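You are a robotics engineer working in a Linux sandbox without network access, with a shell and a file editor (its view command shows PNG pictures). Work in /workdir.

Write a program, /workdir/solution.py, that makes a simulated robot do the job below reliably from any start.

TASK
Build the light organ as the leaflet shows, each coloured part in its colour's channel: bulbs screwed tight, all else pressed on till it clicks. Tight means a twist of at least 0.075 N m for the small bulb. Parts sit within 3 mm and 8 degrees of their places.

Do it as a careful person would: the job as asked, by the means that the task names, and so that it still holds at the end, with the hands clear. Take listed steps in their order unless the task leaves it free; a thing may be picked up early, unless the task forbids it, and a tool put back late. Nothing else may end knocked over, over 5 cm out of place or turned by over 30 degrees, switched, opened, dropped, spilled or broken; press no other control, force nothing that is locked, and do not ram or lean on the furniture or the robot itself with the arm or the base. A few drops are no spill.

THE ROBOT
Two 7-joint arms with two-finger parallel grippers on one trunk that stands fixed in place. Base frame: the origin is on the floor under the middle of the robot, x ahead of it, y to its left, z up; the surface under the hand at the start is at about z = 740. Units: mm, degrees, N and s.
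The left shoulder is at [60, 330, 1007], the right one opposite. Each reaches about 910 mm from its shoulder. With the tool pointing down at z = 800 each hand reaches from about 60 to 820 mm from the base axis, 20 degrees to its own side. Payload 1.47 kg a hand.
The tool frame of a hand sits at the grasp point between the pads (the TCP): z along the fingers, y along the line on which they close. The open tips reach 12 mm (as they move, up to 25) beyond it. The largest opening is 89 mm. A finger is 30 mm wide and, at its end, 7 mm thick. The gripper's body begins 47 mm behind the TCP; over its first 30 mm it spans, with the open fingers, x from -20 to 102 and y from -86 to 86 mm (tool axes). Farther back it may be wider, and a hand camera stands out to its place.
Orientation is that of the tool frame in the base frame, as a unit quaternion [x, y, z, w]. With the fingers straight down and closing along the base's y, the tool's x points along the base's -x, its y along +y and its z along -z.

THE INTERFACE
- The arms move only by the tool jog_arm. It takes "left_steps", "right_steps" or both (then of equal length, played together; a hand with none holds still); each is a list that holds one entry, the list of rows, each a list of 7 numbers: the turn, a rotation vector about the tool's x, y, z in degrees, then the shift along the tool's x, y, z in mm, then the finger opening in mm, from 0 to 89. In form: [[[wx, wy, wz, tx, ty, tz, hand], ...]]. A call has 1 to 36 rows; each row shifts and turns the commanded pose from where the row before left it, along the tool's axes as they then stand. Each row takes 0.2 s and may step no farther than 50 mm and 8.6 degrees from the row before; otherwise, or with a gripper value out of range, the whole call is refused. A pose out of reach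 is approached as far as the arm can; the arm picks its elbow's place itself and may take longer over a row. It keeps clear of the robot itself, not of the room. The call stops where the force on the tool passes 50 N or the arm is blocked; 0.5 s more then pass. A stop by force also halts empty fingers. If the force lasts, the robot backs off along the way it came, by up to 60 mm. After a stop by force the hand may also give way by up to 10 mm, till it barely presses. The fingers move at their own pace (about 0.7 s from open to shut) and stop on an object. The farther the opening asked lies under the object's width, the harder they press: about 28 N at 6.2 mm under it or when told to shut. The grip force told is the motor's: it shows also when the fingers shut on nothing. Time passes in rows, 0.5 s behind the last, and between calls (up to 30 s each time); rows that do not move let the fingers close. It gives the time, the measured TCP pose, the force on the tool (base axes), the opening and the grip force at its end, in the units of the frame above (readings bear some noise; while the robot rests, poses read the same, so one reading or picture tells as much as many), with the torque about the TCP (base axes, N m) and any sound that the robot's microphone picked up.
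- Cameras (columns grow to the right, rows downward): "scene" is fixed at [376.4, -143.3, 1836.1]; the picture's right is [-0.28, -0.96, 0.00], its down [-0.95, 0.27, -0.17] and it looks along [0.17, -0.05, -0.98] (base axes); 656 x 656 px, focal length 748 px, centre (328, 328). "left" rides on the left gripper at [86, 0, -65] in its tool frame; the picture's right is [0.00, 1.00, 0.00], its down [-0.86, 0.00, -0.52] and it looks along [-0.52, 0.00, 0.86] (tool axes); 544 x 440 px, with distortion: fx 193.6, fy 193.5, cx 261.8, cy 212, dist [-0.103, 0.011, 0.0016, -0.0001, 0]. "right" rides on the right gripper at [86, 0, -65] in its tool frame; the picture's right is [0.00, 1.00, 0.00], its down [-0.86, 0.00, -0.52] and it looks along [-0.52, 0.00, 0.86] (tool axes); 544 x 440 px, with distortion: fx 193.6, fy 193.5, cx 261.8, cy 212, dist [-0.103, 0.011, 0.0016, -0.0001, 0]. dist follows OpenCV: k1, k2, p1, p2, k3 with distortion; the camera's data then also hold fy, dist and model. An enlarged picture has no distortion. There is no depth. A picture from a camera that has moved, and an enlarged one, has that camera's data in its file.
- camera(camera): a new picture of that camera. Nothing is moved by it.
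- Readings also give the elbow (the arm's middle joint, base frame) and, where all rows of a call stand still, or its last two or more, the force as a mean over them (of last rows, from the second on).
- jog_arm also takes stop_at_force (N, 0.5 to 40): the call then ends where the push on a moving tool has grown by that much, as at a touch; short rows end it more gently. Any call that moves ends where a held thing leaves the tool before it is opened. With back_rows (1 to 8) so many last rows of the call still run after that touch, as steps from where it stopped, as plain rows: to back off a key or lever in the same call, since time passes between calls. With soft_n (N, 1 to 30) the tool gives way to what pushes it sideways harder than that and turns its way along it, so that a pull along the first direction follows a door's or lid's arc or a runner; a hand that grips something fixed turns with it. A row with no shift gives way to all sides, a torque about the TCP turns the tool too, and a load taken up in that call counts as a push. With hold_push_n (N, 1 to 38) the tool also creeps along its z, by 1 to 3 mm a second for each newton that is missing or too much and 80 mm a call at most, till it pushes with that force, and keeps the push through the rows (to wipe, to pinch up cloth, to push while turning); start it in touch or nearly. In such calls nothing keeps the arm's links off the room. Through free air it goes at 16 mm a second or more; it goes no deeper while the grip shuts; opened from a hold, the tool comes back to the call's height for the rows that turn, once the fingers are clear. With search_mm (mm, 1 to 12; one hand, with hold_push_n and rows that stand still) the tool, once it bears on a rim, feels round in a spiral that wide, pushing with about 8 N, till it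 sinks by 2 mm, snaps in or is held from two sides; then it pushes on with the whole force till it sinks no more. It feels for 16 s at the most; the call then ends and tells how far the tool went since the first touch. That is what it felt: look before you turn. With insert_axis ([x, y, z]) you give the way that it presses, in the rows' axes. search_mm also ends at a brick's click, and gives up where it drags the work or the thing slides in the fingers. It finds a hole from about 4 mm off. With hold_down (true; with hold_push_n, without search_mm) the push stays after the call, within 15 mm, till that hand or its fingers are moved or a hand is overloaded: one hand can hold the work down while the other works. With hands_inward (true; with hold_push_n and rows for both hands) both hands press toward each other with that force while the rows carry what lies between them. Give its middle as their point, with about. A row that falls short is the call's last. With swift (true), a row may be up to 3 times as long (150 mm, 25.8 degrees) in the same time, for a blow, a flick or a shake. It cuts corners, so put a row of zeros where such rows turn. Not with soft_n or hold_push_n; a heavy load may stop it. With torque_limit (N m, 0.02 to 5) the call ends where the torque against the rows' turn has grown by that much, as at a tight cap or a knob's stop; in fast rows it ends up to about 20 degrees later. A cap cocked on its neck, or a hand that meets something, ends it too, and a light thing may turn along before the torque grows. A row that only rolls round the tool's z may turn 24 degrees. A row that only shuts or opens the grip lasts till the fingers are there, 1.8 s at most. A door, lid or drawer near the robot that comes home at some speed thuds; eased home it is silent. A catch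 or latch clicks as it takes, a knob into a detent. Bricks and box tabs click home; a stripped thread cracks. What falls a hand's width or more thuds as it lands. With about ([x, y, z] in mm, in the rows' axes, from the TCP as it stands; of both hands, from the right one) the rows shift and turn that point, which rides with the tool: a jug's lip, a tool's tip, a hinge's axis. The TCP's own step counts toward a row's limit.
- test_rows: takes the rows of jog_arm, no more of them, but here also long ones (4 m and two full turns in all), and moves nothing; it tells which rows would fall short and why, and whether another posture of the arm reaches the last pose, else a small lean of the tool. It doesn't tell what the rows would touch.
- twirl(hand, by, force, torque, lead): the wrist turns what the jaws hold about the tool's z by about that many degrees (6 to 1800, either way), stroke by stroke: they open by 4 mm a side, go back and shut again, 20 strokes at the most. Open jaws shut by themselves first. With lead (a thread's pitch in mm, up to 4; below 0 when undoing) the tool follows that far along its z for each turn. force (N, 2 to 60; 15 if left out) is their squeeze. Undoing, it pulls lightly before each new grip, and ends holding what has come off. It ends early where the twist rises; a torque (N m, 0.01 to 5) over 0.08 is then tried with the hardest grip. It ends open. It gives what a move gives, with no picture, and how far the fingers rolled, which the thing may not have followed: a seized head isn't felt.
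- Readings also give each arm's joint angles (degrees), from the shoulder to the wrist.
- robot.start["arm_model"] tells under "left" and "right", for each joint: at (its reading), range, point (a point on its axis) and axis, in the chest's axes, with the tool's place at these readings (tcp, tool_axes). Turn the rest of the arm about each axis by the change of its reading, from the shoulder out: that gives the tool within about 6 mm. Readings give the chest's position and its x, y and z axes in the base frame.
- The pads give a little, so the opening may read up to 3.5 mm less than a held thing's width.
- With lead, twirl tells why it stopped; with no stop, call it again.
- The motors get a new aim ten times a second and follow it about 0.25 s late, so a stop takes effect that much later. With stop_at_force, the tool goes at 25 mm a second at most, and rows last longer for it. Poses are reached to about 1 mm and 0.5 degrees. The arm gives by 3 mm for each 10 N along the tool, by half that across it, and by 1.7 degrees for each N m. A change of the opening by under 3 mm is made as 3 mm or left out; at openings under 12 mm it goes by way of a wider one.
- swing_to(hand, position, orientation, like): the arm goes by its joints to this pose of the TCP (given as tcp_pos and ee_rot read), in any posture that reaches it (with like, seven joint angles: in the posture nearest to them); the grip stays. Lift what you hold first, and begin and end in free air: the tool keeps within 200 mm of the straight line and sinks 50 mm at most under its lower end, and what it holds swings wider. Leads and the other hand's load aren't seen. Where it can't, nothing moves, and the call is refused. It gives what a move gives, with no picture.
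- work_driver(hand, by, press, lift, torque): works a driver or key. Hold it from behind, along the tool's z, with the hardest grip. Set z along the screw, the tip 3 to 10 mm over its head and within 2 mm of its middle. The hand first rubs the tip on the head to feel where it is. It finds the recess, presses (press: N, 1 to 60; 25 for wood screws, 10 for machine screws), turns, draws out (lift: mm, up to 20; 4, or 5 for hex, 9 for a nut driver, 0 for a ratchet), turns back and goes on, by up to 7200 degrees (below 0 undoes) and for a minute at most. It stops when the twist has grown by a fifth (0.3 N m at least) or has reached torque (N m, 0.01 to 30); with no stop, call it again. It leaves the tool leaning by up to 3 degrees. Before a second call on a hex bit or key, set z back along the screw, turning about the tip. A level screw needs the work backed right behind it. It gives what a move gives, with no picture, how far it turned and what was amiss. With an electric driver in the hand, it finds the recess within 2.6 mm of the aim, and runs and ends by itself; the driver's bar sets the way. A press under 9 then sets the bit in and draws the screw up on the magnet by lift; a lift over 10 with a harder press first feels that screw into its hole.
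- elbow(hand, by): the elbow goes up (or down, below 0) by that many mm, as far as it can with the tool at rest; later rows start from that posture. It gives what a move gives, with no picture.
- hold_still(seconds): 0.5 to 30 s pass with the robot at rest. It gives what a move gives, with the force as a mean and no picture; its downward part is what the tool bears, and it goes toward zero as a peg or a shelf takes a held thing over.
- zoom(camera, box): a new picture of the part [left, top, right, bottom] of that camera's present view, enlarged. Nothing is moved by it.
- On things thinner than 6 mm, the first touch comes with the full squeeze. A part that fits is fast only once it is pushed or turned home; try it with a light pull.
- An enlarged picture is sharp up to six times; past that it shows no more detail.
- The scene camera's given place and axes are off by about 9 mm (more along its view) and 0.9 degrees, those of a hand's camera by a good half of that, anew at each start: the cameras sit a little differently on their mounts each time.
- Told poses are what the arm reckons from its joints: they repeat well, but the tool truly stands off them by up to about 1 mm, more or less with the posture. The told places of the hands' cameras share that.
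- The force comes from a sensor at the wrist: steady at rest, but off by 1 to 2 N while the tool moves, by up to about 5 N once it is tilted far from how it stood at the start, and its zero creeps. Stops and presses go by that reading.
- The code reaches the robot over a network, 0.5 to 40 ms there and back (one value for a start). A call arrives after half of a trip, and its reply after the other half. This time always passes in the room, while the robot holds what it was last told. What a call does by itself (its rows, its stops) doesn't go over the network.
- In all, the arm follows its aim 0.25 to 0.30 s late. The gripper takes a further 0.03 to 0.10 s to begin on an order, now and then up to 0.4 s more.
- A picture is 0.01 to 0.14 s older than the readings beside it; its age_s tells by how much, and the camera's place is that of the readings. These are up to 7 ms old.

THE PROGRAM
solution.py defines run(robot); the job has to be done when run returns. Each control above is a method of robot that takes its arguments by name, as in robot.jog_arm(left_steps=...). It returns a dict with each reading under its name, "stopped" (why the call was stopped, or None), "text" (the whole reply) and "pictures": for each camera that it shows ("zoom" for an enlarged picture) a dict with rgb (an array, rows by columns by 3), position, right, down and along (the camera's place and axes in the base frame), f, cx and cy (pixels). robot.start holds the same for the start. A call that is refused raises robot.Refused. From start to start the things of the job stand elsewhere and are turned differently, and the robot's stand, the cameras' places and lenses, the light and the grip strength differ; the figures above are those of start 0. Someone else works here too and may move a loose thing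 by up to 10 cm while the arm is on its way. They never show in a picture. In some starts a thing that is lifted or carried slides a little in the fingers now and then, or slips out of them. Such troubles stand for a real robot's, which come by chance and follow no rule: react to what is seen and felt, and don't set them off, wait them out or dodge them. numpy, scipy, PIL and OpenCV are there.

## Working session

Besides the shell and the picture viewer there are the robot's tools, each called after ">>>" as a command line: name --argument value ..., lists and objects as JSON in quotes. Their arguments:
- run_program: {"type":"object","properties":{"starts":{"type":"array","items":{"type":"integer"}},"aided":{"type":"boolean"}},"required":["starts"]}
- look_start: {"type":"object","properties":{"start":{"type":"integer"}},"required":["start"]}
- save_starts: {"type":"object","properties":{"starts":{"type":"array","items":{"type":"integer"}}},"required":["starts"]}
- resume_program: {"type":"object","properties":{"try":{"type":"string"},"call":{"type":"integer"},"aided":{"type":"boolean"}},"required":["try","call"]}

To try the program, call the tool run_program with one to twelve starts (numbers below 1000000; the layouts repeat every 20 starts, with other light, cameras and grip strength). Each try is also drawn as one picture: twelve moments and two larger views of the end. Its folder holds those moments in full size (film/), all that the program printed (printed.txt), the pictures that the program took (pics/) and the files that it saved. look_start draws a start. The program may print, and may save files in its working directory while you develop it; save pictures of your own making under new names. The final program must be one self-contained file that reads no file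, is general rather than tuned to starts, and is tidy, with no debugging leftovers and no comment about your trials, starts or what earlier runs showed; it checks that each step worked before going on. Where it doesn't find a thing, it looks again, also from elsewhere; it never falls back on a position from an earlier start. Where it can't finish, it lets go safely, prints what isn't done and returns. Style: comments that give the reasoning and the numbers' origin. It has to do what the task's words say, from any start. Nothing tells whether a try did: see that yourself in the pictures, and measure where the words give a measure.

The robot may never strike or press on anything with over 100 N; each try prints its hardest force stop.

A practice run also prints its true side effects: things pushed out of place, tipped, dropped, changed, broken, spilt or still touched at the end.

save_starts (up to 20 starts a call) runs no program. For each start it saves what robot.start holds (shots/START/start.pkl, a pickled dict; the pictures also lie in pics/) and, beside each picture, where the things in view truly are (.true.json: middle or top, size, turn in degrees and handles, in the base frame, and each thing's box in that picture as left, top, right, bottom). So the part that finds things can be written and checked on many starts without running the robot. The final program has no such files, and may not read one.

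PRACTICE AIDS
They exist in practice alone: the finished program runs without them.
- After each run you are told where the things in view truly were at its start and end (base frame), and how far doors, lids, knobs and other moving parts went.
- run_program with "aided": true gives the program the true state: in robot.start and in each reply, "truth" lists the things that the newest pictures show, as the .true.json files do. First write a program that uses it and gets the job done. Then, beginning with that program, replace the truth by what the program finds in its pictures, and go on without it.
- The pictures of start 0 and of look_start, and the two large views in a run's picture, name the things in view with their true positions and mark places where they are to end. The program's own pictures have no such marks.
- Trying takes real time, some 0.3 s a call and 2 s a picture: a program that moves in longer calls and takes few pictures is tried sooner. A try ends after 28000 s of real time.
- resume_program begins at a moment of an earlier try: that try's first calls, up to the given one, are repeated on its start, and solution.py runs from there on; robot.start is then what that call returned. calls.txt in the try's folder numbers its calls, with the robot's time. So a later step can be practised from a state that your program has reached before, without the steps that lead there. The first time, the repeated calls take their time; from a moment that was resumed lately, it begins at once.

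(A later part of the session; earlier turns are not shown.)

```bash
cd /workdir && cat src/30_views* src/40_board* 
```

```text
# --------------------------------------------------------------------------
# Pictures
# --------------------------------------------------------------------------

BENCH_RGB = np.array([78.0, 105.0, 126.0])  # the bench's blue, the white balance of every picture


def camera_frame(picture):
    axes = np.column_stack([picture["right"], picture["down"], picture["along"]])
    return pose(picture["position"], rot(rotvec(axes)))


def bench_colour(rgb):
    """Median colour of the pixels of the bench's hue, or None if there are few."""
    hsv = cv2.cvtColor(rgb[::3, ::3].copy(), cv2.COLOR_RGB2HSV_FULL).astype(float)
    bench = (abs(hsv[..., 0] * 360 / 256 - 204) < 12) & (abs(hsv[..., 1] - 100) < 45) & (hsv[..., 2] > 45)
    return np.median(rgb[::3, ::3][bench], axis=0) if bench.mean() > 0.15 else None


class View:
    """An enlarged picture (these have no distortion) and the place of its camera."""

    def __init__(self, picture, camera, tool=None):
        self.camera, self.tool = camera, tool
        self.told = camera_frame(picture)
        self.f, self.middle = picture["f"], np.array([picture["cx"], picture["cy"]]) - 0.5
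        self.size = np.array(picture["rgb"].shape[1::-1])
        bench = bench_colour(picture["rgb"])
        gain = camera.gain if bench is None else BENCH_RGB / bench
        self.rgb = picture["rgb"].astype(np.float32) * gain.astype(np.float32)
        self.smooth = cv2.GaussianBlur(self.rgb, (0, 0), 0.8)  # with less grain

    def blank(self, mask):
        """Paints these pixels in the bench's colour."""
        self.rgb[mask] = self.smooth[mask] = BENCH_RGB

    @property
    def frame(self):
        return self.told @ self.camera.error

    def project(self, points, frame=None):
        frame = self.frame if frame is None else frame
        v = (points - frame[:3, 3]) @ frame[:3, :3]
        return self.middle + self.f * v[..., :2] / np.maximum(v[..., 2:], 1.0)

    def on_plane(self, pixels, z):
        """Where the pixels' rays meet the level plane at that height."""
        frame, flat = self.frame, (np.asarray(pixels, float) - self.middle) / self.f
        rays = np.concatenate([flat, np.ones_like(flat[..., :1])], -1) @ frame[:3, :3].T
        return frame[:3, 3] + rays * (z - frame[2, 3]) / rays[..., 2:]

    def mm_per_pixel(self, points):
        return np.linalg.norm(points - self.frame[:3, 3], axis=-1) / self.f

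    def cover(self, points, margin):
        """The pixels that a convex thing covers, grown by so many mm."""
        image = np.zeros(self.rgb.shape[:2], np.uint8)
        hull = cv2.convexHull(np.round(self.project(points)).astype(np.int32))
        cv2.fillConvexPoly(image, hull, 1)
        cv2.polylines(image, [hull], True, 1, int(2 * margin / self.mm_per_pixel(points[0])) + 1)
        return image.astype(bool)

    def shows(self, pixels, margin=1):
        return ((pixels >= margin) & (pixels <= self.size - 1 - margin)).all(-1)


def sample(image, pixels):
    pixels = pixels.astype(np.float32)
    return cv2.remap(image, pixels[..., 0], pixels[..., 1], cv2.INTER_LINEAR, borderMode=cv2.BORDER_REPLICATE)


def inside(pixels, others, margin):
    """Which pixels lie in the convex hull of the others, grown by the margin."""
    hull = cv2.convexHull(others.astype(np.float32))[:, 0]
    edges = np.roll(hull, -1, 0) - hull
    normals = edges[:, ::-1] * [1, -1] / np.linalg.norm(edges, axis=1, keepdims=True)
    return (pixels @ normals.T - (hull * normals).sum(1)).max(1) < margin


class Camera:
    """The scene camera, or the camera on an arm, with the error of its told place."""

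    def __init__(self, robot, name, arm=None):
        self.robot, self.name, self.arm = robot, name, arm
        picture = robot.start["pictures"][name]
        self.lens = {key: picture[key] for key in ("f", "cx", "cy")}
        self.dist = np.array(picture.get("dist", np.zeros(5)), float)
        self.size = np.array(picture["rgb"].shape[1::-1])
        self.mount = camera_frame(picture) if arm is None else inv(arm.pose) @ camera_frame(picture)
        self.error = np.eye(4)
        bench = bench_colour(picture["rgb"])
        self.gain = np.ones(3) if bench is None else BENCH_RGB / bench

    def pixels(self, points):
        """Where the points fall in the plain, distorted picture."""
        frame = (self.mount if self.arm is None else self.arm.pose @ self.mount) @ self.error
        v = apply(inv(frame), points)
        flat = np.clip(v[:, :2] / np.maximum(v[:, 2:], 1.0), -1.6, 1.6)
        r2 = (flat ** 2).sum(1, keepdims=True)
        return [self.lens["cx"], self.lens["cy"]] + self.lens["f"] * flat * (1 + r2 * (self.dist[0] + r2 * self.dist[1]))

    def look(self, centre, radius):
        """An enlarged picture of the ball of that radius round the centre."""
        spokes = np.vstack([np.eye(3), -np.eye(3), box_corners([2 / np.sqrt(3)] * 3)])
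        pixels = self.pixels(np.asarray(centre) + radius * spokes)
        half = np.maximum((pixels.max(0) - pixels.min(0)).max() / 2, self.size[0] / 12)  # sharp up to six times
        half = np.minimum(half, self.size / 2)
        middle = np.clip((pixels.max(0) + pixels.min(0)) / 2, half, self.size - half)
        return self.zoom([*(middle - half), *(middle + half)])

    def zoom(self, box):
        reply = self.robot.zoom(camera=self.name, box=[float(b) for b in box])
        picture = reply["pictures"]["zoom"]
        # The camera's place is told with more digits than the tool's.
        tool = None if self.arm is None else camera_frame(picture) @ inv(self.mount)
        return View(picture, self, tool)


class Grid:
    """A level raster over the bench: rows run along x and columns along y."""

    def __init__(self, low, high, step):
        self.low, self.step = np.array(low, float), step
        self.shape = tuple(np.ceil((np.array(high) - self.low) / step).astype(int))

    def cells(self, points):
        """(column, row) of points, as OpenCV takes them."""
        return ((np.asarray(points)[..., :2] - self.low) / self.step)[..., ::-1]

    def place(self, cell):
        return self.low + np.asarray(cell, float)[..., ::-1] * self.step

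    def cover(self, points, margin=0):
        """The cells under the convex hull of the points, grown by the margin."""
        image = np.zeros(self.shape, np.uint8)
        hull = cv2.convexHull(np.round(self.cells(points)).astype(np.int32))
        cv2.fillConvexPoly(image, hull, 1)
        if margin:
            cv2.polylines(image, [hull], True, 1, int(2 * margin / self.step))
        return image.astype(bool)

    def lookup(self, image, points):
        column, row = np.moveaxis(np.round(self.cells(points)).astype(int), -1, 0)
        return image[np.clip(row, 0, self.shape[0] - 1), np.clip(column, 0, self.shape[1] - 1)]

    def warp(self, view, image, z):
        """An image of the view's size, laid flat on the plane at z."""
        cells = np.array([[0, 0], [1, 0], [0, 1]])
        a, b, c = apply(inv(view.frame), np.column_stack([self.place(cells), np.full(3, z)]))
        lens = np.array([[view.f, 0, view.middle[0]], [0, view.f, view.middle[1]], [0, 0, 1]])
        return cv2.warpPerspective(image, lens @ np.column_stack([b - a, c - a, a]), self.shape[::-1],
                                   flags=cv2.INTER_LINEAR | cv2.WARP_INVERSE_MAP)

    def mosaic(self, views, z):
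        """The views laid flat on the plane at z, and which view each cell is from (-1: none)."""
        rgb = np.zeros(self.shape + (3,), np.float32) + BENCH_RGB.astype(np.float32)
        best, source = np.zeros(self.shape, np.float32), np.full(self.shape, -1)
        for k, view in enumerate(views):
            u, v = (np.minimum(np.arange(n), np.arange(n)[::-1]).astype(np.float32) for n in view.size)
            inside = self.warp(view, np.minimum.outer(v, u) - 1, z)  # pixels from the picture's border
            better = inside > best
            blur = max(0.3, 0.4 * self.step / view.mm_per_pixel(view.on_plane(view.size / 2, z)))
            np.copyto(rgb, self.warp(view, cv2.GaussianBlur(view.rgb, (0, 0), blur), z), where=better[..., None])
            best[better], source[better] = inside[better], k
        return rgb, source


# --------------------------------------------------------------------------
# The light organ's base. Its frame lies in the middle of the board's top,
# with x from the red to the blue channel and y towards the lamp sockets.
# All of its measures are taken from enlarged pictures.
# --------------------------------------------------------------------------

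COLOURS = ("red", "yellow", "blue")
PITCH = 72.0  # from channel to channel
BOARD_TOP = 22.0  # over the bench
BOARD_SIZE = (224.0, 164.0)
LINE_X, LINE_Y, LINE_WIDTH = 32.84, 74.9, 2.4  # the printed outline of a channel
BAND_Y, BAND_WIDTH = -72.9, 7.4  # the broad band with the channel's name

# What stands on the board in each channel, as convex point sets: relay frame,
# fader, fuse holder, card slot, and the lamp socket with its foot.
FITTINGS = [points + k * PITCH * EX for k in (-1, 0, 1) for points in (
    box_corners((24, 20, 6), (-16, -56, 3)), box_corners((10, 28, 12), (19, -54, 6)),
    box_corners((42, 15, 14), (0, -24, 7)), box_corners((52, 11, 13), (0, 5, 6.5)),
    revolved([(0, 12), (20, 12)]) + 48 * EY, revolved([(0, 23), (5, 23)]) + 48 * EY)]


def outline_marks():
    """Points on the printed outlines: place, normal, width of the line, channel."""
    marks = []
    for k in range(3):
        x = (k - 1) * PITCH
        marks += [(x + side * LINE_X, y, 0, 1, 0, 0, LINE_WIDTH, k) for side in (-1, 1) for y in range(-64, 70, 4)]
        marks += [(x + u, LINE_Y, 0, 0, 1, 0, LINE_WIDTH, k) for u in range(-28, 29, 3)]
        marks += [(x + side * u, BAND_Y, 0, 0, 1, 0, BAND_WIDTH, k) for side in (-1, 1) for u in range(17, 30, 2)]
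    marks = np.array(marks, float)
    return marks[:, :3], marks[:, 3:6], marks[:, 6], marks[:, 7].astype(int)


MARKS, MARK_NORMALS, MARK_WIDTHS, MARK_CHANNELS = outline_marks()


def inks(rgb):
    """How red, yellow and blue each pixel is; glare adds white and leaves these alone."""
    r, g, b = np.moveaxis(rgb, -1, 0)
    return np.stack([r - 1.5 * g + 0.5 * b, np.minimum(r, g) - b, b - 1.5 * g + 0.5 * r], -1)


def board_pose(x):
    return pose(x[:3], rot(x[3] * EZ))


def spot_board(views, low, high):
    """Rough pose of the base, by matching its three outlines at every turn."""
    grid = Grid(np.array(low) - 140, np.array(high) + 140, 2.5)
    ink = np.clip(inks(grid.mosaic(views, TABLE + BOARD_TOP)[0]), 0, 60)
    ink = np.clip(ink - cv2.medianBlur(ink, 5), 0, None)  # thin lines only, not the coloured parts
    ink = cv2.GaussianBlur(ink, (0, 0), 1.0)
    stamp_grid, best = Grid((-140, -140), (141, 141), grid.step), (0.0, None)
    for yaw in range(0, 360, 3):
        stamp = np.zeros(stamp_grid.shape + (3,), np.float32)
        column, row = np.round(stamp_grid.cells(MARKS @ rot(yaw * EZ).T)).astype(int).T
        stamp[row, column, MARK_CHANNELS] = 1.0 / len(MARKS)
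        _, score, _, corner = cv2.minMaxLoc(cv2.matchTemplate(ink, stamp, cv2.TM_CCORR))
        if score > best[0]:
            best = (score, board_pose([*(grid.place(corner) + 140), TABLE + BOARD_TOP, yaw]))
    return best[1]


def marks_in_sight(view, board, solids):
    """Which marks the view shows with both edges of their line clear of the solids."""
    clear = np.ones(len(MARKS), bool)
    for side in (-1, 1):
        pixels = view.project(apply(board, MARKS + side * (MARK_WIDTHS[:, None] / 2 + 0.7) * MARK_NORMALS))
        clear &= view.shows(pixels, 4)
        for points in solids:
            clear &= ~inside(pixels, view.project(points), 0)
    return clear


def trace_outlines(view, board, reach, frame=None, solids=()):
    """Finds each mark's line within reach of where it is expected. Gives the
    marks that were found, their pixels, and the lines' normals in mm per pixel."""
    step = max(0.2, reach / 25)
    across = np.arange(-reach - 6, reach + 6.01, step)
    pixels = view.project(apply(board, MARKS[:, None] + across[:, None] * MARK_NORMALS[:, None]), frame)
    profile = sample(inks(view.rgb), pixels)[np.arange(len(MARKS)), :, MARK_CHANNELS]
    slope = np.gradient(cv2.GaussianBlur(profile, (0, 1), 0.5 / step), axis=1) / step
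    found, offsets = [], []
    for i in np.flatnonzero(marks_in_sight(view, board, [apply(board, s) for s in FITTINGS] + list(solids))):
        half = int(round(MARK_WIDTHS[i] / 2 / step))
        rise, fall = np.roll(slope[i], half), -np.roll(slope[i], -half)
        score = np.sqrt(np.clip(rise, 0, None) * np.clip(fall, 0, None)) * (abs(across) <= reach)
        j = score.argmax()
        if score[j] > 7 and score[j - 1] > 0 and score[j + 1] > 0:
            found.append(i)
            offsets.append(across[j] + step * peak_offset(*score[j - 1:j + 2]))
    found = np.array(found, int)
    points = MARKS[found] + np.array(offsets)[:, None] * MARK_NORMALS[found]
    pixels = view.project(apply(board, points), frame)
    along = view.project(apply(board, points + np.cross(MARK_NORMALS[found], EZ)), frame) - pixels
    normals = along[:, ::-1] * [1, -1] / np.linalg.norm(along, axis=1, keepdims=True)
    return found, pixels, normals * view.mm_per_pixel(apply(board, points))[:, None]


def peak_offset(before, at, after):
    """The top of the parabola through three samples, counted from the middle one."""
    return 0.5 * (before - after) / np.minimum(before - 2 * at + after, -1e-9)


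def outline_errors(view, board, trace, frame=None):
    found, pixels, normals = trace
    return ((view.project(apply(board, MARKS[found]), frame) - pixels) * normals).sum(1)


def robust(errors, scale):
    """Errors reshaped so that least squares gives far-off ones little weight."""
    return np.sign(errors) * np.sqrt(np.log1p((errors / scale) ** 2))


def fit_board(view, board, reaches=(6.0, 2.5, 1.2), solids=(), rise=0.3):
    """The base's pose from one view, and the share of its marks in sight that
    agree with it: the lesser of those for the lines along and across it. rise
    is how far the base may seem to be above or below its height."""
    x = np.r_[board[:3, 3], heading(board[:3, 0])]
    height = x[2]
    for reach in reaches:
        trace = trace_outlines(view, board_pose(x), reach, solids=solids)
        if len(trace[0]) < 25:
            return board, 0.0
        x = least_squares(lambda x: np.r_[robust(outline_errors(view, board_pose(x), trace), reach / 6),
                                          (x[2] - height) / rise], x).x
    board = board_pose(x)
    in_sight = MARK_NORMALS[marks_in_sight(view, board, [apply(board, s) for s in FITTINGS] + list(solids))]
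    agree = MARK_NORMALS[trace[0][abs(outline_errors(view, board, trace)) < 0.5]]
    return board, (agree.sum(0) / np.maximum(in_sight.sum(0), 8))[:2].min()


def fit_camera(view, board, reaches=(8.0, 3.0, 1.2)):
    """The error of the camera's place that makes one view agree with the base's pose."""
    spread = np.array([6, 6, 9, 0.6, 0.6, 0.6])  # as told for the scene camera
    x = np.r_[view.camera.error[:3, 3], rotvec(view.camera.error[:3, :3])]
    for reach in reaches:
        trace = trace_outlines(view, board, reach, view.told @ nudge(x))
        x = least_squares(lambda x: np.r_[robust(outline_errors(view, board, trace, view.told @ nudge(x)), reach / 8),
                                          x / spread], x).x
    return nudge(x), trace


def calibrate(views, boards):
    """Finds the errors of the hand cameras' places and the base's true pose from
    views of the base from all sides. boards holds the base as each view shows it.

    Every view may also be off by the arm's own reckoning (up to 1 mm), so each
    gets a small pose of its own in the fit."""
    cameras = list({view.camera.name: view.camera for view in views}.values())
    traces = [trace_outlines(view, board, 2.5) for view, board in zip(views, boards)]
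    owner = [cameras.index(view.camera) for view in views]
    first = 4 + 6 * len(cameras)
    spread = np.r_[[1e3, 1e3, 0.1, 1e3], np.tile([4, 4, 4, 0.5, 0.5, 0.5], len(cameras)),
                   np.tile([0.35, 0.35, 0.35, 0.06, 0.06, 0.06], len(views))]
    prior = np.zeros(len(spread))
    prior[:4] = *boards[0][:2, 3], TABLE + BOARD_TOP, heading(boards[0][:3, 0])

    def frame(x, k):
        return views[k].told @ nudge(x[4 + 6 * owner[k]:]) @ nudge(x[first + 6 * k:])

    def errors(x, scale):
        return np.concatenate([robust(outline_errors(view, board_pose(x), trace, frame(x, k)), scale)
                               for k, (view, trace) in enumerate(zip(views, traces))] + [(x - prior) / spread])

    x = prior
    for scale in (5.0, 0.6, 0.2):
        x = least_squares(errors, x, args=(scale,), x_scale=np.minimum(spread, 2), max_nfev=15).x
        if scale < 1:
            traces = [trace_outlines(view, board_pose(x), 1.2, frame(x, k)) for k, view in enumerate(views)]
    for k, camera in enumerate(cameras):
        camera.error = nudge(x[4 + 6 * k:])
    return board_pose(x)
```

```bash
cd /workdir && cat src/50_parts* src/60_bench*
```

```text
# --------------------------------------------------------------------------
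# The loose parts. Each has its frame in its middle, turned as the board's
# frame is once it is fitted. Their measures are taken from enlarged pictures.
# --------------------------------------------------------------------------

class Kind:
    """A kind of part: convex pieces with their tones (None for the channel's colour),
    the ways it can rest (a turn and the height of its middle), the least and most
    area that its first piece covers in a picture of the bench, and the share of
    its outline that a picture from close by shows; metal and gloss blur the rest."""

    def __init__(self, name, pieces, rests, area, usual, symmetry=360):
        self.name, self.pieces, self.rests = name, pieces, rests
        self.area, self.usual, self.symmetry = area, usual, symmetry
        self.points = np.vstack([points for points, _ in pieces])
        self.size = np.ptp(self.points, axis=0)
        self.radius = np.linalg.norm(self.points, axis=1).max()

    def mask(self, rgb, colour):
        """The pixels of the first piece's tone."""
        name = self.pieces[0][1] or colour
        return tone(rgb, "white" if name == "grey" else name) > 0.4


UPRIGHT, LYING, ON_END, ON_HEAD = np.eye(3), rot(90 * EX), rot(90 * EY), rot(180 * EX)
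FUSE = Kind("fuse", [(revolved([(a, 5.1), (b, 5.1)]) @ ON_END, name)
                     for a, b, name in ((-10, 10, "white"), (10, 19, "grey"), (-19, -10, "grey"))],
            [(UPRIGHT, 5.1), (ON_END, 19)], (70, 520), 0.6, 180)
RELAY = Kind("relay", [(box_corners((19, 15.5, 20)), "green")],
             [(LYING, 7.75), (UPRIGHT, 10), (ON_END, 9.5)], (150, 1000), 0.93, 180)
CAP = Kind("fader cap", [(box_corners((14, 20, 15)), None)],
           [(UPRIGHT, 7.5), (ON_END, 7), (LYING, 10)], (90, 800), 0.85, 180)
BULB = Kind("bulb", [(revolved([(27, 3), (26.3, 6), (22.5, 11.3), (16, 13), (6, 13), (1, 12.5), (-8, 6.8)]), "grey"),
                     (revolved([(-8, 6.5), (-24, 6.5), (-26, 3)]), "grey")],
            [(LYING, 13), (UPRIGHT, 26.5), (ON_HEAD, 27)], (350, 1600), 0.72)
CARD = Kind("filter card", [(box_corners((44, 12, 10), (0, 0, 16)), None),
                            (box_corners((44, 1.6, 32), (0, 0, -5)), "green")],
            [(rot(84 * EX), 4.9), (ON_HEAD, 21), (ON_END, 22)], (80, 1400), 0.77)
DOME = Kind("dome", [(revolved([(-33.5, 25), (19.2, 25), (26.5, 23.3), (32.2, 17), (33.5, 8)], 32), None)],
            [(LYING, 25), (UPRIGHT, 33.5), (ON_HEAD, 33.5)], (1000, 6000), 0.6)


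class Part:
    """A part with its pose, and the share of its outline that the pictures bore out."""

    def __init__(self, kind, colour, place, score=0.0):
        self.kind, self.colour, self.pose, self.score = kind, colour, place, score
        self.support = 0.0  # the points of its outline that were borne out, less half of the others
        self.top_known = kind not in (RELAY, CAP)  # the outline of a box does not tell its top
        self.lodged = False  # whether it lies on or against something

    def __str__(self):
        return f"{self.colour} {self.kind.name}" if self.colour else self.kind.name

    @property
    def centre(self):
        return self.pose[:3, 3]

    @property
    def points(self):
        return apply(self.pose, self.kind.points)

    @property
    def likeness(self):
        """Its score against what is usual for its kind."""
        return self.score / self.kind.usual

    @property
    def standing(self):
        """Whether it stands on its head or on an edge, and has to be tipped over."""
        if self.kind is FUSE:
            return abs(self.pose[2, 0]) > 0.7
        if self.kind is CARD:
            return abs(self.pose[2, 1]) < 0.5
        return self.top_known and self.pose[2, 2] < -0.7

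    def at(self, place, score=0.0):
        part = Part(self.kind, self.colour, place, score)
        part.top_known = self.top_known
        return part


KIT = [(FUSE, None), (RELAY, None), (BULB, None)] + [(kind, c) for kind in (CAP, CARD, DOME) for c in COLOURS]


def ramp(x, low, high):
    return np.clip((x - low) / (high - low), 0, 1)


def tone(rgb, name):
    """How surely (0 to 1) each pixel is of that tone. The limits lie between the
    parts' colours, in glare or shade, and those of the bench, its tape and the racks."""
    r, g, b = np.moveaxis(rgb / (rgb.mean(-1, keepdims=True) + 10), -1, 0)
    if name == "red":
        return ramp(r - 1.5 * g + 0.5 * b, 0.15, 0.45)
    if name == "yellow":
        return ramp(np.minimum(r, g) - b, 0.25, 0.6)
    if name == "blue":
        return ramp(b - 1.5 * g + 0.5 * r, 0.12, 0.28) * ramp(b - r, 0.0, 0.2)
    if name == "green":
        return ramp(g - np.maximum(r, b), 0.0, 0.12)
    grey = ramp(r - b, -0.3, -0.12) * ramp(r - b, 0.18, 0.13) * ramp(abs(g - (r + b) / 2), 0.14, 0.07)
    return grey if name == "grey" else grey * ramp(rgb.mean(-1), 70, 120)


def outline(view, points, spacing):
    """Points along the outline of a convex piece: places, pixels and outward normals."""
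    pixels = view.project(points)
    ring = cv2.convexHull(pixels.astype(np.float32), returnPoints=False)[:, 0]
    ring = np.r_[ring, ring[0]]
    edges = np.diff(pixels[ring], axis=0)
    ends = np.r_[0, np.cumsum(np.linalg.norm(edges, axis=1))]
    count = max(12, int(ends[-1] * view.mm_per_pixel(points[0]) / spacing))
    at = np.interp((np.arange(count) + 0.5) * ends[-1] / count, ends, np.arange(len(ring)))
    k, share = at.astype(int), (at % 1)[:, None]
    places = points[ring[k]] * (1 - share) + points[ring[k + 1]] * share
    normals = edges[k, ::-1] * [1, -1] / np.linalg.norm(edges[k], axis=1, keepdims=True)
    return places, view.project(places), normals


def edge_offsets(view, part, reach, hidden=None):
    """Looks across the part's outline for the edges of its tones. For each point
    in sight: its place, the direction across the outline, how far out the edge
    is, and how clear it is."""
    found, frame = [], view.frame
    scale = view.mm_per_pixel(part.centre)
    step = max(reach / 8, 0.7 * scale)
    across = np.arange(-12, 13) * step
    pieces = [(apply(part.pose, points), name or part.colour) for points, name in part.kind.pieces]
    for k, (points, name) in enumerate(pieces):
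        places, pixels, normals = outline(view, points, np.clip(reach / 2, 1.0, part.kind.radius / 8))
        keep = view.shows(pixels, 3)
        for j, (other, other_name) in enumerate(pieces):
            if j < k or (j > k and other_name == name):
                keep &= ~inside(pixels, view.project(other), 1.0 / scale)
        if hidden is not None:
            keep &= ~hidden(view, places)
        if not keep.any():
            continue
        places, pixels, normals = places[keep], pixels[keep], normals[keep]
        profile = tone(sample(view.smooth, pixels[:, None] + across[:, None] / scale * normals[:, None]), name)
        fall = cv2.filter2D(profile, -1, np.array([[0.2, 0.35, 0.45, 0, -0.45, -0.35, -0.2]]))
        j = 3 + (fall * np.exp(-0.3 * (across / reach) ** 2) * (abs(across) <= reach + step))[:, 3:-3].argmax(1)
        near = [fall[np.arange(len(j)), j + i] for i in (-1, 0, 1)]
        offset = across[j] + step * np.clip(peak_offset(*near), -1, 1)
        depth = -((pixels - view.middle) * normals).sum(1, keepdims=True) / view.f
        found.append(np.column_stack([places, np.hstack([normals, depth]) @ frame[:3, :3].T, offset, near[1]]))
    return np.vstack(found) if found else np.zeros((0, 8))


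RESTING = (50, 50, 0.02, 0.02, 0.02, 50)  # a part on the bench may only slide and turn about z
FREE = (10, 10, 4, 8, 8, 50)  # one that lies on something may tilt as well


def fit_part(views, part, reaches, spread=RESTING, axes=UPRIGHT, hidden=None):
    """The part moved till its outline lies on the edges in the views. spread says
    how far it may be off along and about the axes. Blur makes a part look a
    little larger, so the outline may grow as well."""
    x, start = np.zeros(7), part.pose
    prior = np.diag(1 / np.r_[spread, 0.25] ** 2)
    for reach in reaches:
        edges = np.vstack([edge_offsets(view, part, reach, hidden) for view in views])
        if len(edges) < 10:
            return part.at(part.pose)
        lever = np.radians(np.cross(edges[:, :3] - part.centre, edges[:, 3:6]))
        jac = np.column_stack([edges[:, 3:6] @ axes, lever @ axes, np.ones(len(edges))])
        offsets, step = edges[:, 6] - x[6], np.zeros(7)
        for scale in (reach, reach / 2, reach / 4, reach / 6):
            weight = ramp(edges[:, 7], 0.15, 0.6) / (1 + ((offsets - jac @ step) / scale) ** 2) / 0.5 ** 2
            step = np.linalg.solve(jac.T * weight @ jac + prior, jac.T * weight @ offsets - prior @ x)
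        x += step
        agree = np.exp(-((offsets - jac @ step) / 0.8) ** 2) * ramp(edges[:, 7], 0.15, 0.5)
        part = part.at(pose(start[:3, 3] + axes @ x[:3], rot(axes @ x[3:6]) @ start[:3, :3]), agree.mean())
        part.support = (1.5 * agree - 0.5).sum()
    return part


def best_fit(views, kind, colour, place, spread, fallen=True):
    """The best fit over all ways of resting and all turns; only a part that has
    fallen stands on its head. place gives the middle of the part's first piece
    from the height that this has in a way of resting."""
    fits, piece = [], kind.pieces[0][0]
    for rest, height in kind.rests:
        if Part(kind, colour, pose(turn=rest)).standing and not fallen:
            continue
        rough = []
        for yaw in range(0, kind.symmetry, 30):
            turn = rot(yaw * EZ) @ rest
            offset = turn @ (piece.min(0) + piece.max(0)) / 2
            guess = Part(kind, colour, pose(place(TABLE + height + offset[2]) - offset, turn))
            rough.append(fit_part(views, guess, (kind.radius / 3, kind.radius / 5), spread))
        rough.sort(key=lambda part: part.score)
        fits += [fit_part(views, part, (4, 3, 2, 1.5), spread) for part in rough[-4:]]
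    # In one slanting view, a part that lies can pass for one that stands.
    return max(fits, key=lambda part: part.support - 0.3 * abs(part.support) * (part.standing and len(views) == 1))


def find_at(view, kind, colour, pixel, fallen=True):
    """A part on the bench whose first piece is seen round that pixel."""
    return best_fit([view], kind, colour, lambda z: view.on_plane(pixel, z), RESTING, fallen)


def face_marks(view, part):
    """For each face of a box that the view shows well: its normal, and how much its
    thin light lines stand out. Only the top has white print; a shadow's edge on a
    blank face is broad and does not count."""
    marks, steps = [], np.linspace(-0.38, 0.38, 40)
    for k in range(3):
        normal, u, v = (np.roll(part.pose[:3, :3] * part.kind.size, -k, axis=1)).T
        for side in (-1, 1):
            middle = part.centre + side * normal / 2
            pixels = view.project(middle + steps[:, None, None] * u + steps[:, None] * v)
            if angle_between(side * normal, view.frame[:3, 3] - middle) < 74 and view.shows(pixels).all():
                rgb = sample(view.smooth, pixels)
                lines = cv2.morphologyEx(np.pad(rgb.min(-1), 12, "edge"), cv2.MORPH_TOPHAT, np.ones((13, 13)))
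                marks.append((unit(side * normal), np.percentile(lines[12:-12, 12:-12], 95) / (rgb.mean() + 15)))
    return marks


def with_top(view, part, top):
    """The box relabelled so that its top faces that way."""
    fits = []
    for axis in part.pose[:3, :3].T:
        if abs(axis @ top) < 0.5:
            turn = np.column_stack([axis, np.cross(top, axis), top])
            height = abs(turn[2]) @ part.kind.size / 2
            place = view.on_plane(view.project(part.centre), TABLE + height)
            fits.append(fit_part([view], part.at(pose(place, turn)), (4, 3, 2, 1.5)))
    best = max(fits, key=lambda fit: fit.score)
    best.top_known = True
    return best


# --------------------------------------------------------------------------
# What lies where on the bench
# --------------------------------------------------------------------------

BENCH = Grid((180, -880), (1040, 330), 1.0)  # all that either arm can reach
RACK_HEIGHT = 26.0  # the tallest rack; also taken for anything unknown


def disc(diameter):
    return cv2.getStructuringElement(cv2.MORPH_ELLIPSE, (diameter, diameter))


def opened(mask, diameter):
    return cv2.morphologyEx(mask.astype(np.uint8), cv2.MORPH_OPEN, disc(diameter)).astype(bool)


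def closed(mask, diameter):
    return cv2.morphologyEx(mask.astype(np.uint8), cv2.MORPH_CLOSE, disc(diameter)).astype(bool)


def tidied(mask):
    """Fills what has only its rim out of the glare. Then closing bridges a cap's
    stripe, and opening drops specks and the tape's edges."""
    mask = mask.astype(np.uint8)
    contours = cv2.findContours(mask, cv2.RETR_EXTERNAL, cv2.CHAIN_APPROX_SIMPLE)[0]
    cv2.drawContours(mask, [contour for contour in contours if cv2.contourArea(contour) < 1400], -1, 1, -1)
    return opened(closed(opened(mask, 3), 4), 5)


def blobs(mask):
    """The area and the middle cell of each connected patch."""
    _, _, stats, middles = cv2.connectedComponentsWithStats(mask.astype(np.uint8))
    return zip(stats[1:, cv2.CC_STAT_AREA], middles[1:])


def large_white(rgb):
    """The cells that show the leaflet or an arm: white patches far larger than a bulb."""
    mask = np.zeros(rgb.shape[:2], np.uint8)
    white = opened(tone(rgb, "grey") > 0.5, 7).astype(np.uint8)
    for contour in cv2.findContours(white, cv2.RETR_EXTERNAL, cv2.CHAIN_APPROX_SIMPLE)[0]:
        if cv2.contourArea(contour) > 4000:
            cv2.drawContours(mask, [contour], -1, 1, -1)
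    return mask.astype(bool)


def shadow(grid, view, points, z, margin=0):
    """The cells that a convex thing covers in a view laid flat on the plane at z."""
    return grid.cover(view.on_plane(view.project(points), z), margin)


def brass(rgb, cell):
    """Whether a yellow patch is brass, which is 1.3 times as red as the bench is light; a cap is twice."""
    patch, around = (cv2.getRectSubPix(rgb, (size, size), tuple(cell)) for size in (15, 61))
    return np.percentile(patch[..., 0], 75) < 1.55 * np.median(around.mean(-1))


def find_parts(views, grid, solids, lost=None):
    """The parts on the bench that the views show. solids are convex things known to
    stand there. Of the lost kind and colour, odd poses and poor fits count too."""
    z = TABLE + 10
    rgb, source = grid.mosaic(views, z)
    taken = np.zeros(grid.shape, bool)
    for k, view in enumerate(views):
        for points in solids:
            taken |= shadow(grid, view, points, z) & (source == k)
    rgb[taken] = BENCH_RGB
    rgb[large_white(rgb)] = BENCH_RGB
    fits = []
    for kind, colour in KIT:
        for area, cell in blobs(tidied(kind.mask(rgb, colour))):
            if kind.area[0] < area * grid.step ** 2 < kind.area[1] \
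                    and not (kind is CAP and colour == "yellow" and brass(rgb, cell)):
                point = np.r_[grid.place(cell), z]
                view = views[grid.lookup(source, point)]
                part = find_at(view, kind, colour, view.project(point), (kind, colour) == lost)
                part.score *= (grid.lookup(source, part.points) >= 0).mean() ** 0.5  # a scrap in view proves little
                fits.append(part)
    parts = []  # a small model may fit a piece of a large part, so size counts too
    for part in sorted(fits, key=lambda part: -part.score ** 2 * part.kind.radius):
        least = 0.1 if (part.kind, part.colour) == lost else 0.35
        if part.score > least and not any(overlap(part, other) for other in parts):
            parts.append(part)
    return parts


def find_lodged(views, grid, kind, colour):
    """A part that lies on or against something, or None. Laid flat on the plane
    at the part's height, views from different sides show it in the same place."""
    masks, best = [kind.mask(view.smooth, colour).astype(np.float32) for view in views], (0, None)
    for z in TABLE + np.arange(4, 90, 3):
        for area, cell in blobs(tidied(np.min([grid.warp(view, mask, z) for view, mask in zip(views, masks)], 0) > 0.5)):
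            if max(best[0], kind.area[0] / 2) < area < kind.area[1]:
                best = (area, np.r_[grid.place(cell), z])
    if best[1] is None:
        return None
    part = best_fit(views, kind, colour, lambda z: best[1], FREE)
    part.lodged = True
    return part


def overlap(a, b):
    """Whether the middle of one of the parts lies within the other's footprint."""
    return any(inside(p.centre[None, :2], q.points[:, :2], 0)[0] for p, q in ((a, b), (b, a)))


def fixtures(views, solids):
    """Heights over the bench of all that the views show besides the solids: the
    racks, the leaflet and the neighbour's things."""
    standing = np.ones(BENCH.shape, bool)
    for z in (TABLE + 12, TABLE):  # what stands upright covers its footprint on both planes
        rgb, source = BENCH.mosaic(views, z)
        warmth = (rgb[..., 0] - rgb[..., 2]) / (rgb.mean(-1) + 10)  # bench -0.42, tape 0.2, wood 0.5
        tape = (abs(warmth - 0.2) < 0.06) & (rgb.mean(-1) > 110)
        standing &= (warmth > -0.2) & ~tape | (tone(rgb, "green") + tone(rgb, "blue") > 0.5)
        for points in solids:
            standing &= ~shadow(BENCH, views[0], points, z, 3)
    heights = closed(opened(standing, 5), 9) * np.float32(RACK_HEIGHT)
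    white = closed(large_white(np.where(standing[..., None], rgb, BENCH_RGB.astype(np.float32))), 15)
    return np.maximum(heights, leaflets(white))


def leaflets(white):
    """Heights of the leaflets at the far side. Each rises at 60 degrees from the
    edge of its white patch that faces the robot, as only that edge is on the bench."""
    heights = np.zeros(BENCH.shape, np.float32)
    places = BENCH.place(np.dstack(np.indices(BENCH.shape)[::-1]))
    patches = (white & (places[..., 0] > 700)).astype(np.uint8)
    for contour in cv2.findContours(patches, cv2.RETR_EXTERNAL, cv2.CHAIN_APPROX_SIMPLE)[0]:
        corners = BENCH.place(cv2.approxPolyDP(cv2.convexHull(contour), 4, True)[:, 0])
        for a, b in zip(corners, np.roll(corners, -1, 0)):
            length = np.linalg.norm(b - a)
            if length > 20 and a[1] - b[1] < -0.85 * length:
                along = unit(b - a)
                span, back = (places - a) @ along, (places - a) @ [along[1], -along[0]]
                np.maximum(heights, np.minimum(1.8 * back, 320), out=heights, where=abs(span - length / 2) < length / 2 + 6)
    return heights
```

```bash
cd /workdir && cat src/70_grips* src/85_hands*
```

```text
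# --------------------------------------------------------------------------
# Grips
# --------------------------------------------------------------------------

def gripper_boxes(gap):
    """The gripper as boxes in the tool frame: from its description and from pictures of it."""
    tip, half = tip_reach(gap), gap / 2
    boxes = [((-20, -52, -77), (37, 52, -47)), ((20, -20, -85), (102, 20, -47)), ((-60, -52, -250), (40, 52, -77))]
    for inner, outer, top, end in ((half, half + 7, tip - 12, tip), (half, half + 13, tip - 55, tip - 12),
                                   (half, 55 + 0.35 * gap, -77, tip - 55)):
        boxes += [((-FINGER_HALF, inner, top), (FINGER_HALF, outer, end)),
                  ((-FINGER_HALF, -outer, top), (FINGER_HALF, -inner, end))]
    return np.array(boxes, float)


@lru_cache(maxsize=200)
def gripper_points(gap):
    """Points on the gripper's surface, closest together at the fingertips."""
    points = []
    for low, high in gripper_boxes(gap):
        spacing = 3.5 if high[2] > -30 else 10.0
        axes = [np.linspace(a, b, int((b - a) / spacing) + 2) for a, b in zip(low, high)]
        cloud = np.stack(np.meshgrid(*axes), -1).reshape(-1, 3)
        points.append(cloud[((cloud == low) | (cloud == high)).any(1)])
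    return np.vstack(points)


def behind_fingers(tool, gap, also_in_front=True):
    """A test for places that the fingers hide in a view, or are the background of."""
    boxes, into = gripper_boxes(gap)[3:] + np.array([[-1.0], [1.0]]), inv(tool)

    def hidden(view, places):
        eye, ends = apply(into, view.frame[:3, 3]), apply(into, places)
        rays = ends - eye + 1e-9
        bounds = (boxes[:, :, None] - eye) / rays
        enter, leave = bounds.min(1).max(-1), bounds.max(1).min(-1)
        return ((enter < leave) & (leave > 0) & ((enter < 1) | also_in_front)).any(0)

    return hidden


def clash(tool, gap, heights):
    """How many of the gripper's points would be in the bench, or less than 2 mm over a thing."""
    points = apply(tool, gripper_points(round(gap)))
    tops = BENCH.lookup(heights, points)
    return int((points[:, 2] < TABLE + np.where(tops > 0, tops + 2, 0)).sum())


def extent(part, direction):
    along = (part.points - part.centre) @ direction
    return along.min(), along.max()


class Grip:
    """A tool pose at a part, the width between the pads there, and the opening to come in with."""

    def __init__(self, tool, width, play=5.0):
        self.tool, self.width, self.opening = tool, width, min(WIDE, width + 2 * play)
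        self.skew = 0.0  # by how much the closing fingers will turn the part
        self.exact = True  # whether the part has to be held just so

    def holds(self, gap):
        """Whether the fingers have closed on the part; the pads give by up to 3.5 mm."""
        return (self.width - 3.5 if self.exact else 4) < gap < self.width + 3

    def resembles(self, other):
        off = inv(self.tool) @ other.tool
        return np.linalg.norm(off[:3, 3]) < 6 and abs(off[1, 1]) > 0.95 and off[2, 2] > 0.95


def grip_from_above(point, yaw, pitch, width, tips, play=5.0):
    """A grip whose pads have the point in their middle, with their lowest
    corners so many mm over the bench."""
    turn, lean = tool_turn(yaw, pitch), np.radians(max(abs(pitch), 0.1))
    side = -1.0 if pitch >= 0 else 1.0  # of the corner that is lowest
    height = max(point[2] - TABLE - tips, 1.0)
    near = -height * np.tan(lean)  # the pad's ends at the point's height, from that corner
    far = min(height / np.tan(lean), near + 2 * FINGER_HALF / np.cos(lean))
    corner = np.r_[point[:2], TABLE + tips] + side * level(yaw) * (near + far) / 2
    return Grip(pose(corner - turn @ [side * FINGER_HALF, 0, tip_reach(width)], turn), width, play)


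def any_grips(part):
    """All ways of taking a part from above, the plainest first, each with its
    awkwardness. To keep clear of things or within reach, the hand may lean,
    open less wide, take the part by one end, or come in askew and let the
    fingers square it up."""
    ways = []
    for k in np.flatnonzero(abs(part.pose[2, :3]) < 0.7):
        axis = unit(part.pose[:3, k] * [1, 1, 0])
        low, high = extent(part, axis)
        width = np.ptp(extent(part, np.cross(EZ, axis)))
        # A card's contact edge is thinner than the gap under the fingertips.
        thin_edge = part.kind is CARD and k != 2 and not part.standing
        ends = [high] if part.kind is CARD and k == 2 else [low, high]
        places = [(0, 0, 0.0)] + [(0, skew, abs(skew) / 8) for skew in (-35, -20, 20, 35)] \
            + [(end + np.sign(end) * beyond, 0, cost) for end in ends for beyond, cost in ((-6, 1.0), (7, 2.5))]
        for (shift, skew, cost), back, pitch, play in product(
                places, (0, 180), (0, 10, -10, 20, -20, 30, -30, 40, 50), (5.0, 2.5)):
            if low <= shift <= high or pitch == 0:
                ways.append((cost + abs(pitch) / 20 + width / 40 + (5 - play) / 2 + 6 * thin_edge,
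                             shift * axis, heading(axis) + skew + back, skew, pitch, play))
    tips = max(part.points[:, 2].min() + 1.5, part.centre[2] - 12, TABLE + 1.5) - TABLE
    for cost, shift, yaw, skew, pitch, play in sorted(ways, key=lambda way: way[0]):
        across = level(yaw + 90)
        low, high = extent(part, across)
        if high - low + 2 * play <= WIDE:
            grip = grip_from_above(part.centre + shift + across * (low + high) / 2, yaw, pitch, high - low, tips, play)
            grip.skew, grip.exact = skew, False
            yield cost, grip


# How far down from a part's top the right hand's tips reach. A fuse is held by
# its ends, just over its axis, since fingers at its sides would land on the clips.
DEPTHS = {FUSE: 4.6, RELAY: 9.5, CAP: 8.5, BULB: 27.0, CARD: 12.0, DOME: 30.0}

# The left hand's grip on a lying part: where the middle of the fingers is along
# the part's axis, and how high their tips are over the bench. Fingers that
# cross need 2 mm between them; a card or a dome is wide enough for both pairs.
LOW_GRIPS = {RELAY: (-16.5, 1.5), CAP: (-16.0, 1.5), BULB: (-24.5, 4.0), CARD: (6.0, 1.5), DOME: (-8.0, 13.0)}


def tips_over(part, grip):
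    """Whether the hand leans far enough to lay the part flat by leaning the other way."""
    return grip.tool[2, 0] > 0.6 and (part.kind is not CARD or abs(grip.tool[:3, 1] @ part.pose[:3, 1]) < 0.3)


def top_grips(part):
    """The right hand's grips on a part that stands as it is to be fitted."""
    sides = [(1, 0)] if part.kind is FUSE else [(0, 1), (1, 0)]
    tips = part.points[:, 2].max() - TABLE - DEPTHS[part.kind]
    return [grip_from_above(part.centre, heading(sign * part.pose[:3, along]), 0, part.kind.size[across], tips)
            for along, across in sides for sign in (1, -1)]


def low_grips(part):
    """The left hand's grip on a lying part. It leaves the top end free, and has
    the camera on the side of the foot, out of the right hand's way."""
    top, (middle, tips) = part.pose[:3, 2], LOW_GRIPS[part.kind]
    width = 13.0 if part.kind is BULB else np.ptp(extent(part, unit(np.cross(EZ, top))))
    return [grip_from_above(part.centre + middle * top, heading(-top), 0, width, tips)]


# --------------------------------------------------------------------------
# Getting a part into the right hand, its top towards the wrist
# --------------------------------------------------------------------------

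WAITING = {"left": pose([330, 330, 930], tool_turn(0)), "right": pose([330, -520, 930], tool_turn(-30))}
MEETING = np.array([400.0, 20.0, 850.0])  # where a part goes from hand to hand
PASSING = unit([0, 1, -1])  # there, the way from the part's top to its foot
HOVER = 70.0  # from here the hand camera sees the place of a grip, 30 degrees from above


class Hands(Workplace):
    def __init__(self, robot):
        super().__init__(robot)
        self.failed = []  # grips that did not work

    def travel(self, arm, goal, opening=None):
        """Up, across and down, 25 mm over everything and over a dome that may have been moved."""
        points = gripper_points(round(max(arm.gap, opening or 0)))[::5]
        if arm.load is not None:
            points = np.vstack([points, arm.load.points])
        heights = np.maximum(cv2.dilate(self.heights(), disc(31)), 50)
        way = [arm.told] + arm.route(goal)
        swept = np.array([apply(t, points) for t in way])
        rise = (TABLE + 25 + BENCH.lookup(heights, swept) - swept[..., 2]).max(1)
        low = np.array([t[2, 3] for t in way]) + np.maximum(rise, 0)
        low = np.minimum(np.maximum.accumulate(low), np.maximum.accumulate(low[::-1])[::-1])  # no dips
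        low = [max(low[max(0, k - 1):k + 2]) if 0 < k < len(way) - 1 else z for k, z in enumerate(low)]
        arm.move(*[at_height(t, z) for t, z in zip(way, low)], goal, opening=opening)

    def make_way(self, arm):
        """Takes the other arm out of this one's way."""
        other = self.left if arm is self.right else self.right
        if other.hand * other.told[1, 3] > other.hand * WAITING[other.name][1, 3] + 5:
            self.travel(other, WAITING[other.name])

    def reachable(self, arm, tool, gap, lift=HOVER + 30):
        """Whether the arm gets there and to that height over it, 12 mm clear of the leaflet."""
        if abs(arm.roll(tool)) > 160 or any(arm.posture(shifted(tool, up * EZ)) is None for up in (lift, 0)):
            return False
        points = apply(tool, gripper_points(round(gap))[::3])
        near = np.max([BENCH.lookup(self.fixed, points + 12 * level(a)) for a in (0, 90, -90)], 0)
        return not ((near > RACK_HEIGHT) & (TABLE + near > points[:, 2] + 10)).any()

    def find_top(self, part):
        """Looks at a relay or a cap from one side after another till its print shows."""
        blank = []
        for turn in (45, 225, 135, 315, 0, 180, 90, 270):
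            sides = [s * axis for axis in part.pose[:3, :3].T if abs(axis[2]) < 0.5 for s in (1, -1)]
            unseen = [side for side in sides if not any(side @ normal > 0.7 for normal in blank)]
            t = pose(part.centre + 75 * EZ, tool_turn(heading(sides[0]) + turn))
            t = shifted(t, 15 * t[:3, 0])
            arms = [arm for arm in self.arms if self.reachable(arm, t, 70, 40)]
            if not arms or not any(side @ t[:3, 0] > 0.5 for side in unseen):
                continue
            arm = arms[-1] if part.kind is CAP else arms[0]
            self.make_way(arm)
            self.travel(arm, t, 70)
            view = self.look_at(arm, part)
            if part.lodged or self.read_top(view, part, blank):
                return

    def read_top(self, view, part, blank):
        """Turns the part's frame so that its top is where the view shows print, or
        underneath if all other faces are blank. Tells whether the top is known."""
        marks = face_marks(view, part)
        top, mark = max(marks, key=lambda face: face[1])
        blank += [normal for normal, _ in marks]
        log('  marks', [(n.round().astype(int).tolist(), round(float(m), 2)) for n, m in marks])  #D
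        if mark < 0.235:  # blank faces come to 0.2 at most, print to 0.27 at least
            faces = [s * axis for axis in part.pose[:3, :3].T for s in (1, -1) if s * axis[2] > -0.5]
            if not all(any(face @ normal > 0.7 for normal in blank) for face in faces):
                return False
            top = -EZ
        part.pose, part.top_known = with_top(view, part, top).pose, True
        return True

    def final_grip(self, part, heights, roll=160):
        """The arm and the grip with which the part can be taken as it lies, or None."""
        if part.standing or part.lodged:
            return None
        arm, grips = (self.right, top_grips(part)) if part.pose[2, 2] > 0.9 else (self.left, low_grips(part))
        for grip in sorted(grips, key=lambda grip: abs(arm.roll(grip.tool)) - 10 * grip.width
                           - 20 * grip.tool[:3, 0] @ arm.told[:3, 0]):  # of two alike, the one at hand
            if abs(arm.roll(grip.tool)) < roll and not clash(grip.tool, grip.opening, heights) \
                    and not any(map(grip.resembles, self.failed)) and self.reachable(arm, grip.tool, grip.opening):
                return arm, grip
        return None

    def any_grip(self, part, arms):
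        """The arm and the grip that best get the part out of where it lies."""
        heights, best = self.heights(part), (np.inf, None, None)
        for cost, grip in any_grips(part):
            if cost > best[0]:
                break
            cost += 2 * np.sqrt(clash(grip.tool, grip.opening, heights)) + 4 * sum(map(grip.resembles, self.failed))
            if part.standing and not tips_over(part, grip):
                cost += 8
            for arm in arms:
                total = cost + abs(arm.roll(grip.tool)) / 500
                if total < best[0] and self.reachable(arm, grip.tool, grip.opening):
                    best = (total, arm, grip)
        if best[1] is None:
            raise Setback("it is out of reach")
        return best[1:]

    def hover(self, arm, part, grip):
        self.make_way(arm)
        self.travel(arm, shifted(grip.tool, HOVER * EZ), max(grip.opening, 30))
        if not part.lodged:
            self.look_at(arm, part)

    def grasp(self, arm, part, grip):
        """From the hover down onto the part, and up with it."""
        arm.move(shifted(grip.tool, (HOVER - 10) * EZ), opening=grip.opening, within=0.8)
        self.failed.append(grip)
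        if arm.feel(grip.tool, 6):
            log('  touched', arm.pose[2, 3] - grip.tool[2, 3])  #D
            tips = apply(arm.pose, gripper_points(round(grip.opening)))[:, 2].min()
            if arm.pose[2, 3] > grip.tool[2, 3] + 3 and (grip.exact or tips > part.points[:, 2].max() - 4):
                raise Setback("the fingers met something on their way down")
            arm.retreat(0.8 * EZ)
        arm.fingers(0)
        if not grip.holds(arm.gap):
            raise Setback(f"the fingers closed to {arm.gap} mm instead of {grip.width:.0f}")
        self.failed.pop()
        self.loose.remove(part)
        arm.load = part.at(inv(arm.pose) @ pose(part.centre, rot(grip.skew * EZ) @ part.pose[:3, :3]))
        arm.rest = grip.tool[:3, :3]
        if part.lodged and arm.feel(shifted(arm.told, 25 * EZ), 5):
            self.failed.append(grip)
            arm.load = None
            raise Setback("the fingers have caught something that is fast")
        arm.move(shifted(grip.tool, HOVER * EZ))

    def lay_down(self, arm, suits=None):
        """Sets what the arm holds on a free place, if possible one that suits."""
        heights, load = self.heights(), arm.load
        room = cv2.distanceTransform((heights == 0).astype(np.uint8), cv2.DIST_L2, 3)
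        spots = [np.array([x, y, TABLE]) for x in range(320, 660, 20) for y in range(-460, 160, 20)]
        spots.sort(key=lambda spot: np.linalg.norm(spot[:2] - [430, -20]) / 20 - min(BENCH.lookup(room, spot), 70))
        lowest = np.vstack([load.points, gripper_points(round(arm.gap))]) @ arm.rest[2]
        for spot, yaw in product(spots[:80], sorted(range(-180, 180, 30), key=abs)):
            turn = rot(yaw * EZ) @ arm.rest
            tool = pose(spot - np.r_[turn[:2] @ load.centre, lowest.min()], turn)
            there = load.at(tool @ load.pose, 0.9)
            if not clash(shifted(tool, EZ), arm.gap + 12, heights) and self.reachable(arm, tool, WIDE) \
                    and (suits is None or suits(there, heights)):
                self.make_way(arm)
                self.travel(arm, shifted(tool, HOVER * EZ))
                touched = arm.feel(shifted(tool, 8 * EZ), 5) or arm.feel(tool, 5, 3)
                if touched:
                    arm.retreat(0.5 * EZ)
                arm.load = None
                arm.fingers(arm.gap + 12)
                self.loose.append(there)
                arm.move(shifted(tool, HOVER * EZ))
                return there
        if suits is None:
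            raise Setback("there is no free place on the bench")
        return self.lay_down(arm)

    def fetch(self, part):
        """Takes a part that lies too far away, hemmed in or badly turned with any
        grip, and lays it in the middle, where both hands can get at it."""
        arm, grip = self.any_grip(part, self.arms)
        for _ in range(2):
            self.hover(arm, part, grip)
            grip = self.any_grip(part, [arm])[1]
            if np.allclose(grip.tool[:3, :3], arm.told[:3, :3], atol=0.3):
                break
        else:
            self.travel(arm, shifted(grip.tool, HOVER * EZ))
        log('  fetch', arm.name, angle_between(grip.tool[:3, 2], -EZ), 'skew', grip.skew, 'play', (grip.opening - grip.width) / 2, 'clash', clash(grip.tool, grip.opening, self.heights(part)))  #D
        self.grasp(arm, part, grip)
        if not part.lodged and not part.standing:
            return self.lay_down(arm, lambda there, heights: not there.top_known or self.final_grip(there, heights, 120))
        if part.standing and tips_over(part, grip):
            arm.rest = arm.rest @ rot(-75 * EY)
        self.lay_down(arm)
        self.survey()  # it has settled in some way of its own
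        return self.candidate(part.kind, part.colour)

    def take(self, part):
        """Ends with the part in the right hand, its top towards the wrist."""
        for _ in range(4):
            if not part.top_known and not part.lodged:
                self.find_top(part)
            plan = part.top_known and self.final_grip(part, self.heights(part))
            if plan:
                arm, grip = plan
                self.hover(arm, part, grip)
                plan = part.top_known and self.final_grip(part, self.heights(part), 165)
                if plan and plan[0] is arm:
                    if not np.allclose(plan[1].tool[:3, :3], arm.told[:3, :3], atol=0.3):
                        continue
                    self.grasp(arm, part, plan[1])
                    if arm is self.left:
                        self.hand_over()
                    return
            part = self.fetch(part)
        raise Setback("it does not come to lie so that it can be taken")

    def hand_over(self):
        """The hands meet at a right angle, so the right one gets the part from its top end."""
        left, right = self.left, self.right
        giving = np.column_stack([PASSING, EX, np.cross(PASSING, EX)])
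        self.travel(left, pose(MEETING - giving @ left.load.centre, giving))

        def taking():
            held = left.load.at(left.pose @ left.load.pose)
            along = -held.pose[:3, 2]
            side = unit(EX - along * along[0])
            width = np.ptp(extent(held, np.cross(along, side)))
            depth = 5.5 if held.kind is CAP else DEPTHS[held.kind]
            place = held.centre + along * (depth - held.kind.size[2] / 2 - tip_reach(width))
            return held, Grip(pose(place, np.column_stack([side, np.cross(along, side), along])), width, 6)

        held, grip = taking()
        self.travel(right, backed(grip.tool, DEPTHS[held.kind] + 25), grip.opening)
        fit = self.look_at_load(left, right)
        if fit.score > 0.55:
            left.load = fit
        held, grip = taking()
        right.move(backed(grip.tool, DEPTHS[held.kind] + 6))
        if right.feel(grip.tool, 6):
            raise Setback("the hands met in the hand-over")
        right.fingers(0)
        if not grip.holds(right.gap):
            raise Setback("the right hand did not get hold of it")
        left.load, right.load, right.rest = None, held.at(inv(right.pose) @ held.pose), tool_turn(0)
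        right.load.pose[1, 3] = 0  # the fingers centre it
        left.fingers(left.gap + 12)
        left.move(backed(left.told, 50))

    def gauge(self):
        """Measures the right hand's load at the meeting place, where the left camera
        sees it from beside a finger. Gives what the right camera makes of it then."""
        left, right = self.left, self.right
        if np.linalg.norm(apply(right.pose, right.load.centre) - MEETING) > 25:
            showing = np.column_stack([EX, np.cross(PASSING, EX), PASSING])
            self.make_way(right)
            self.travel(right, pose(MEETING - showing @ right.load.centre, showing))
        self.travel(left, pose(MEETING + [0, 80, 80], tool_turn(90)))
        fit = self.look_at_load(right, left)
        if fit.score < 0.4:
            raise Setback("it is not in the fingers as it should be")
        right.load = fit
        right.load.pose[1, 3] = 0
        return self.look_at_load(right, right)
```

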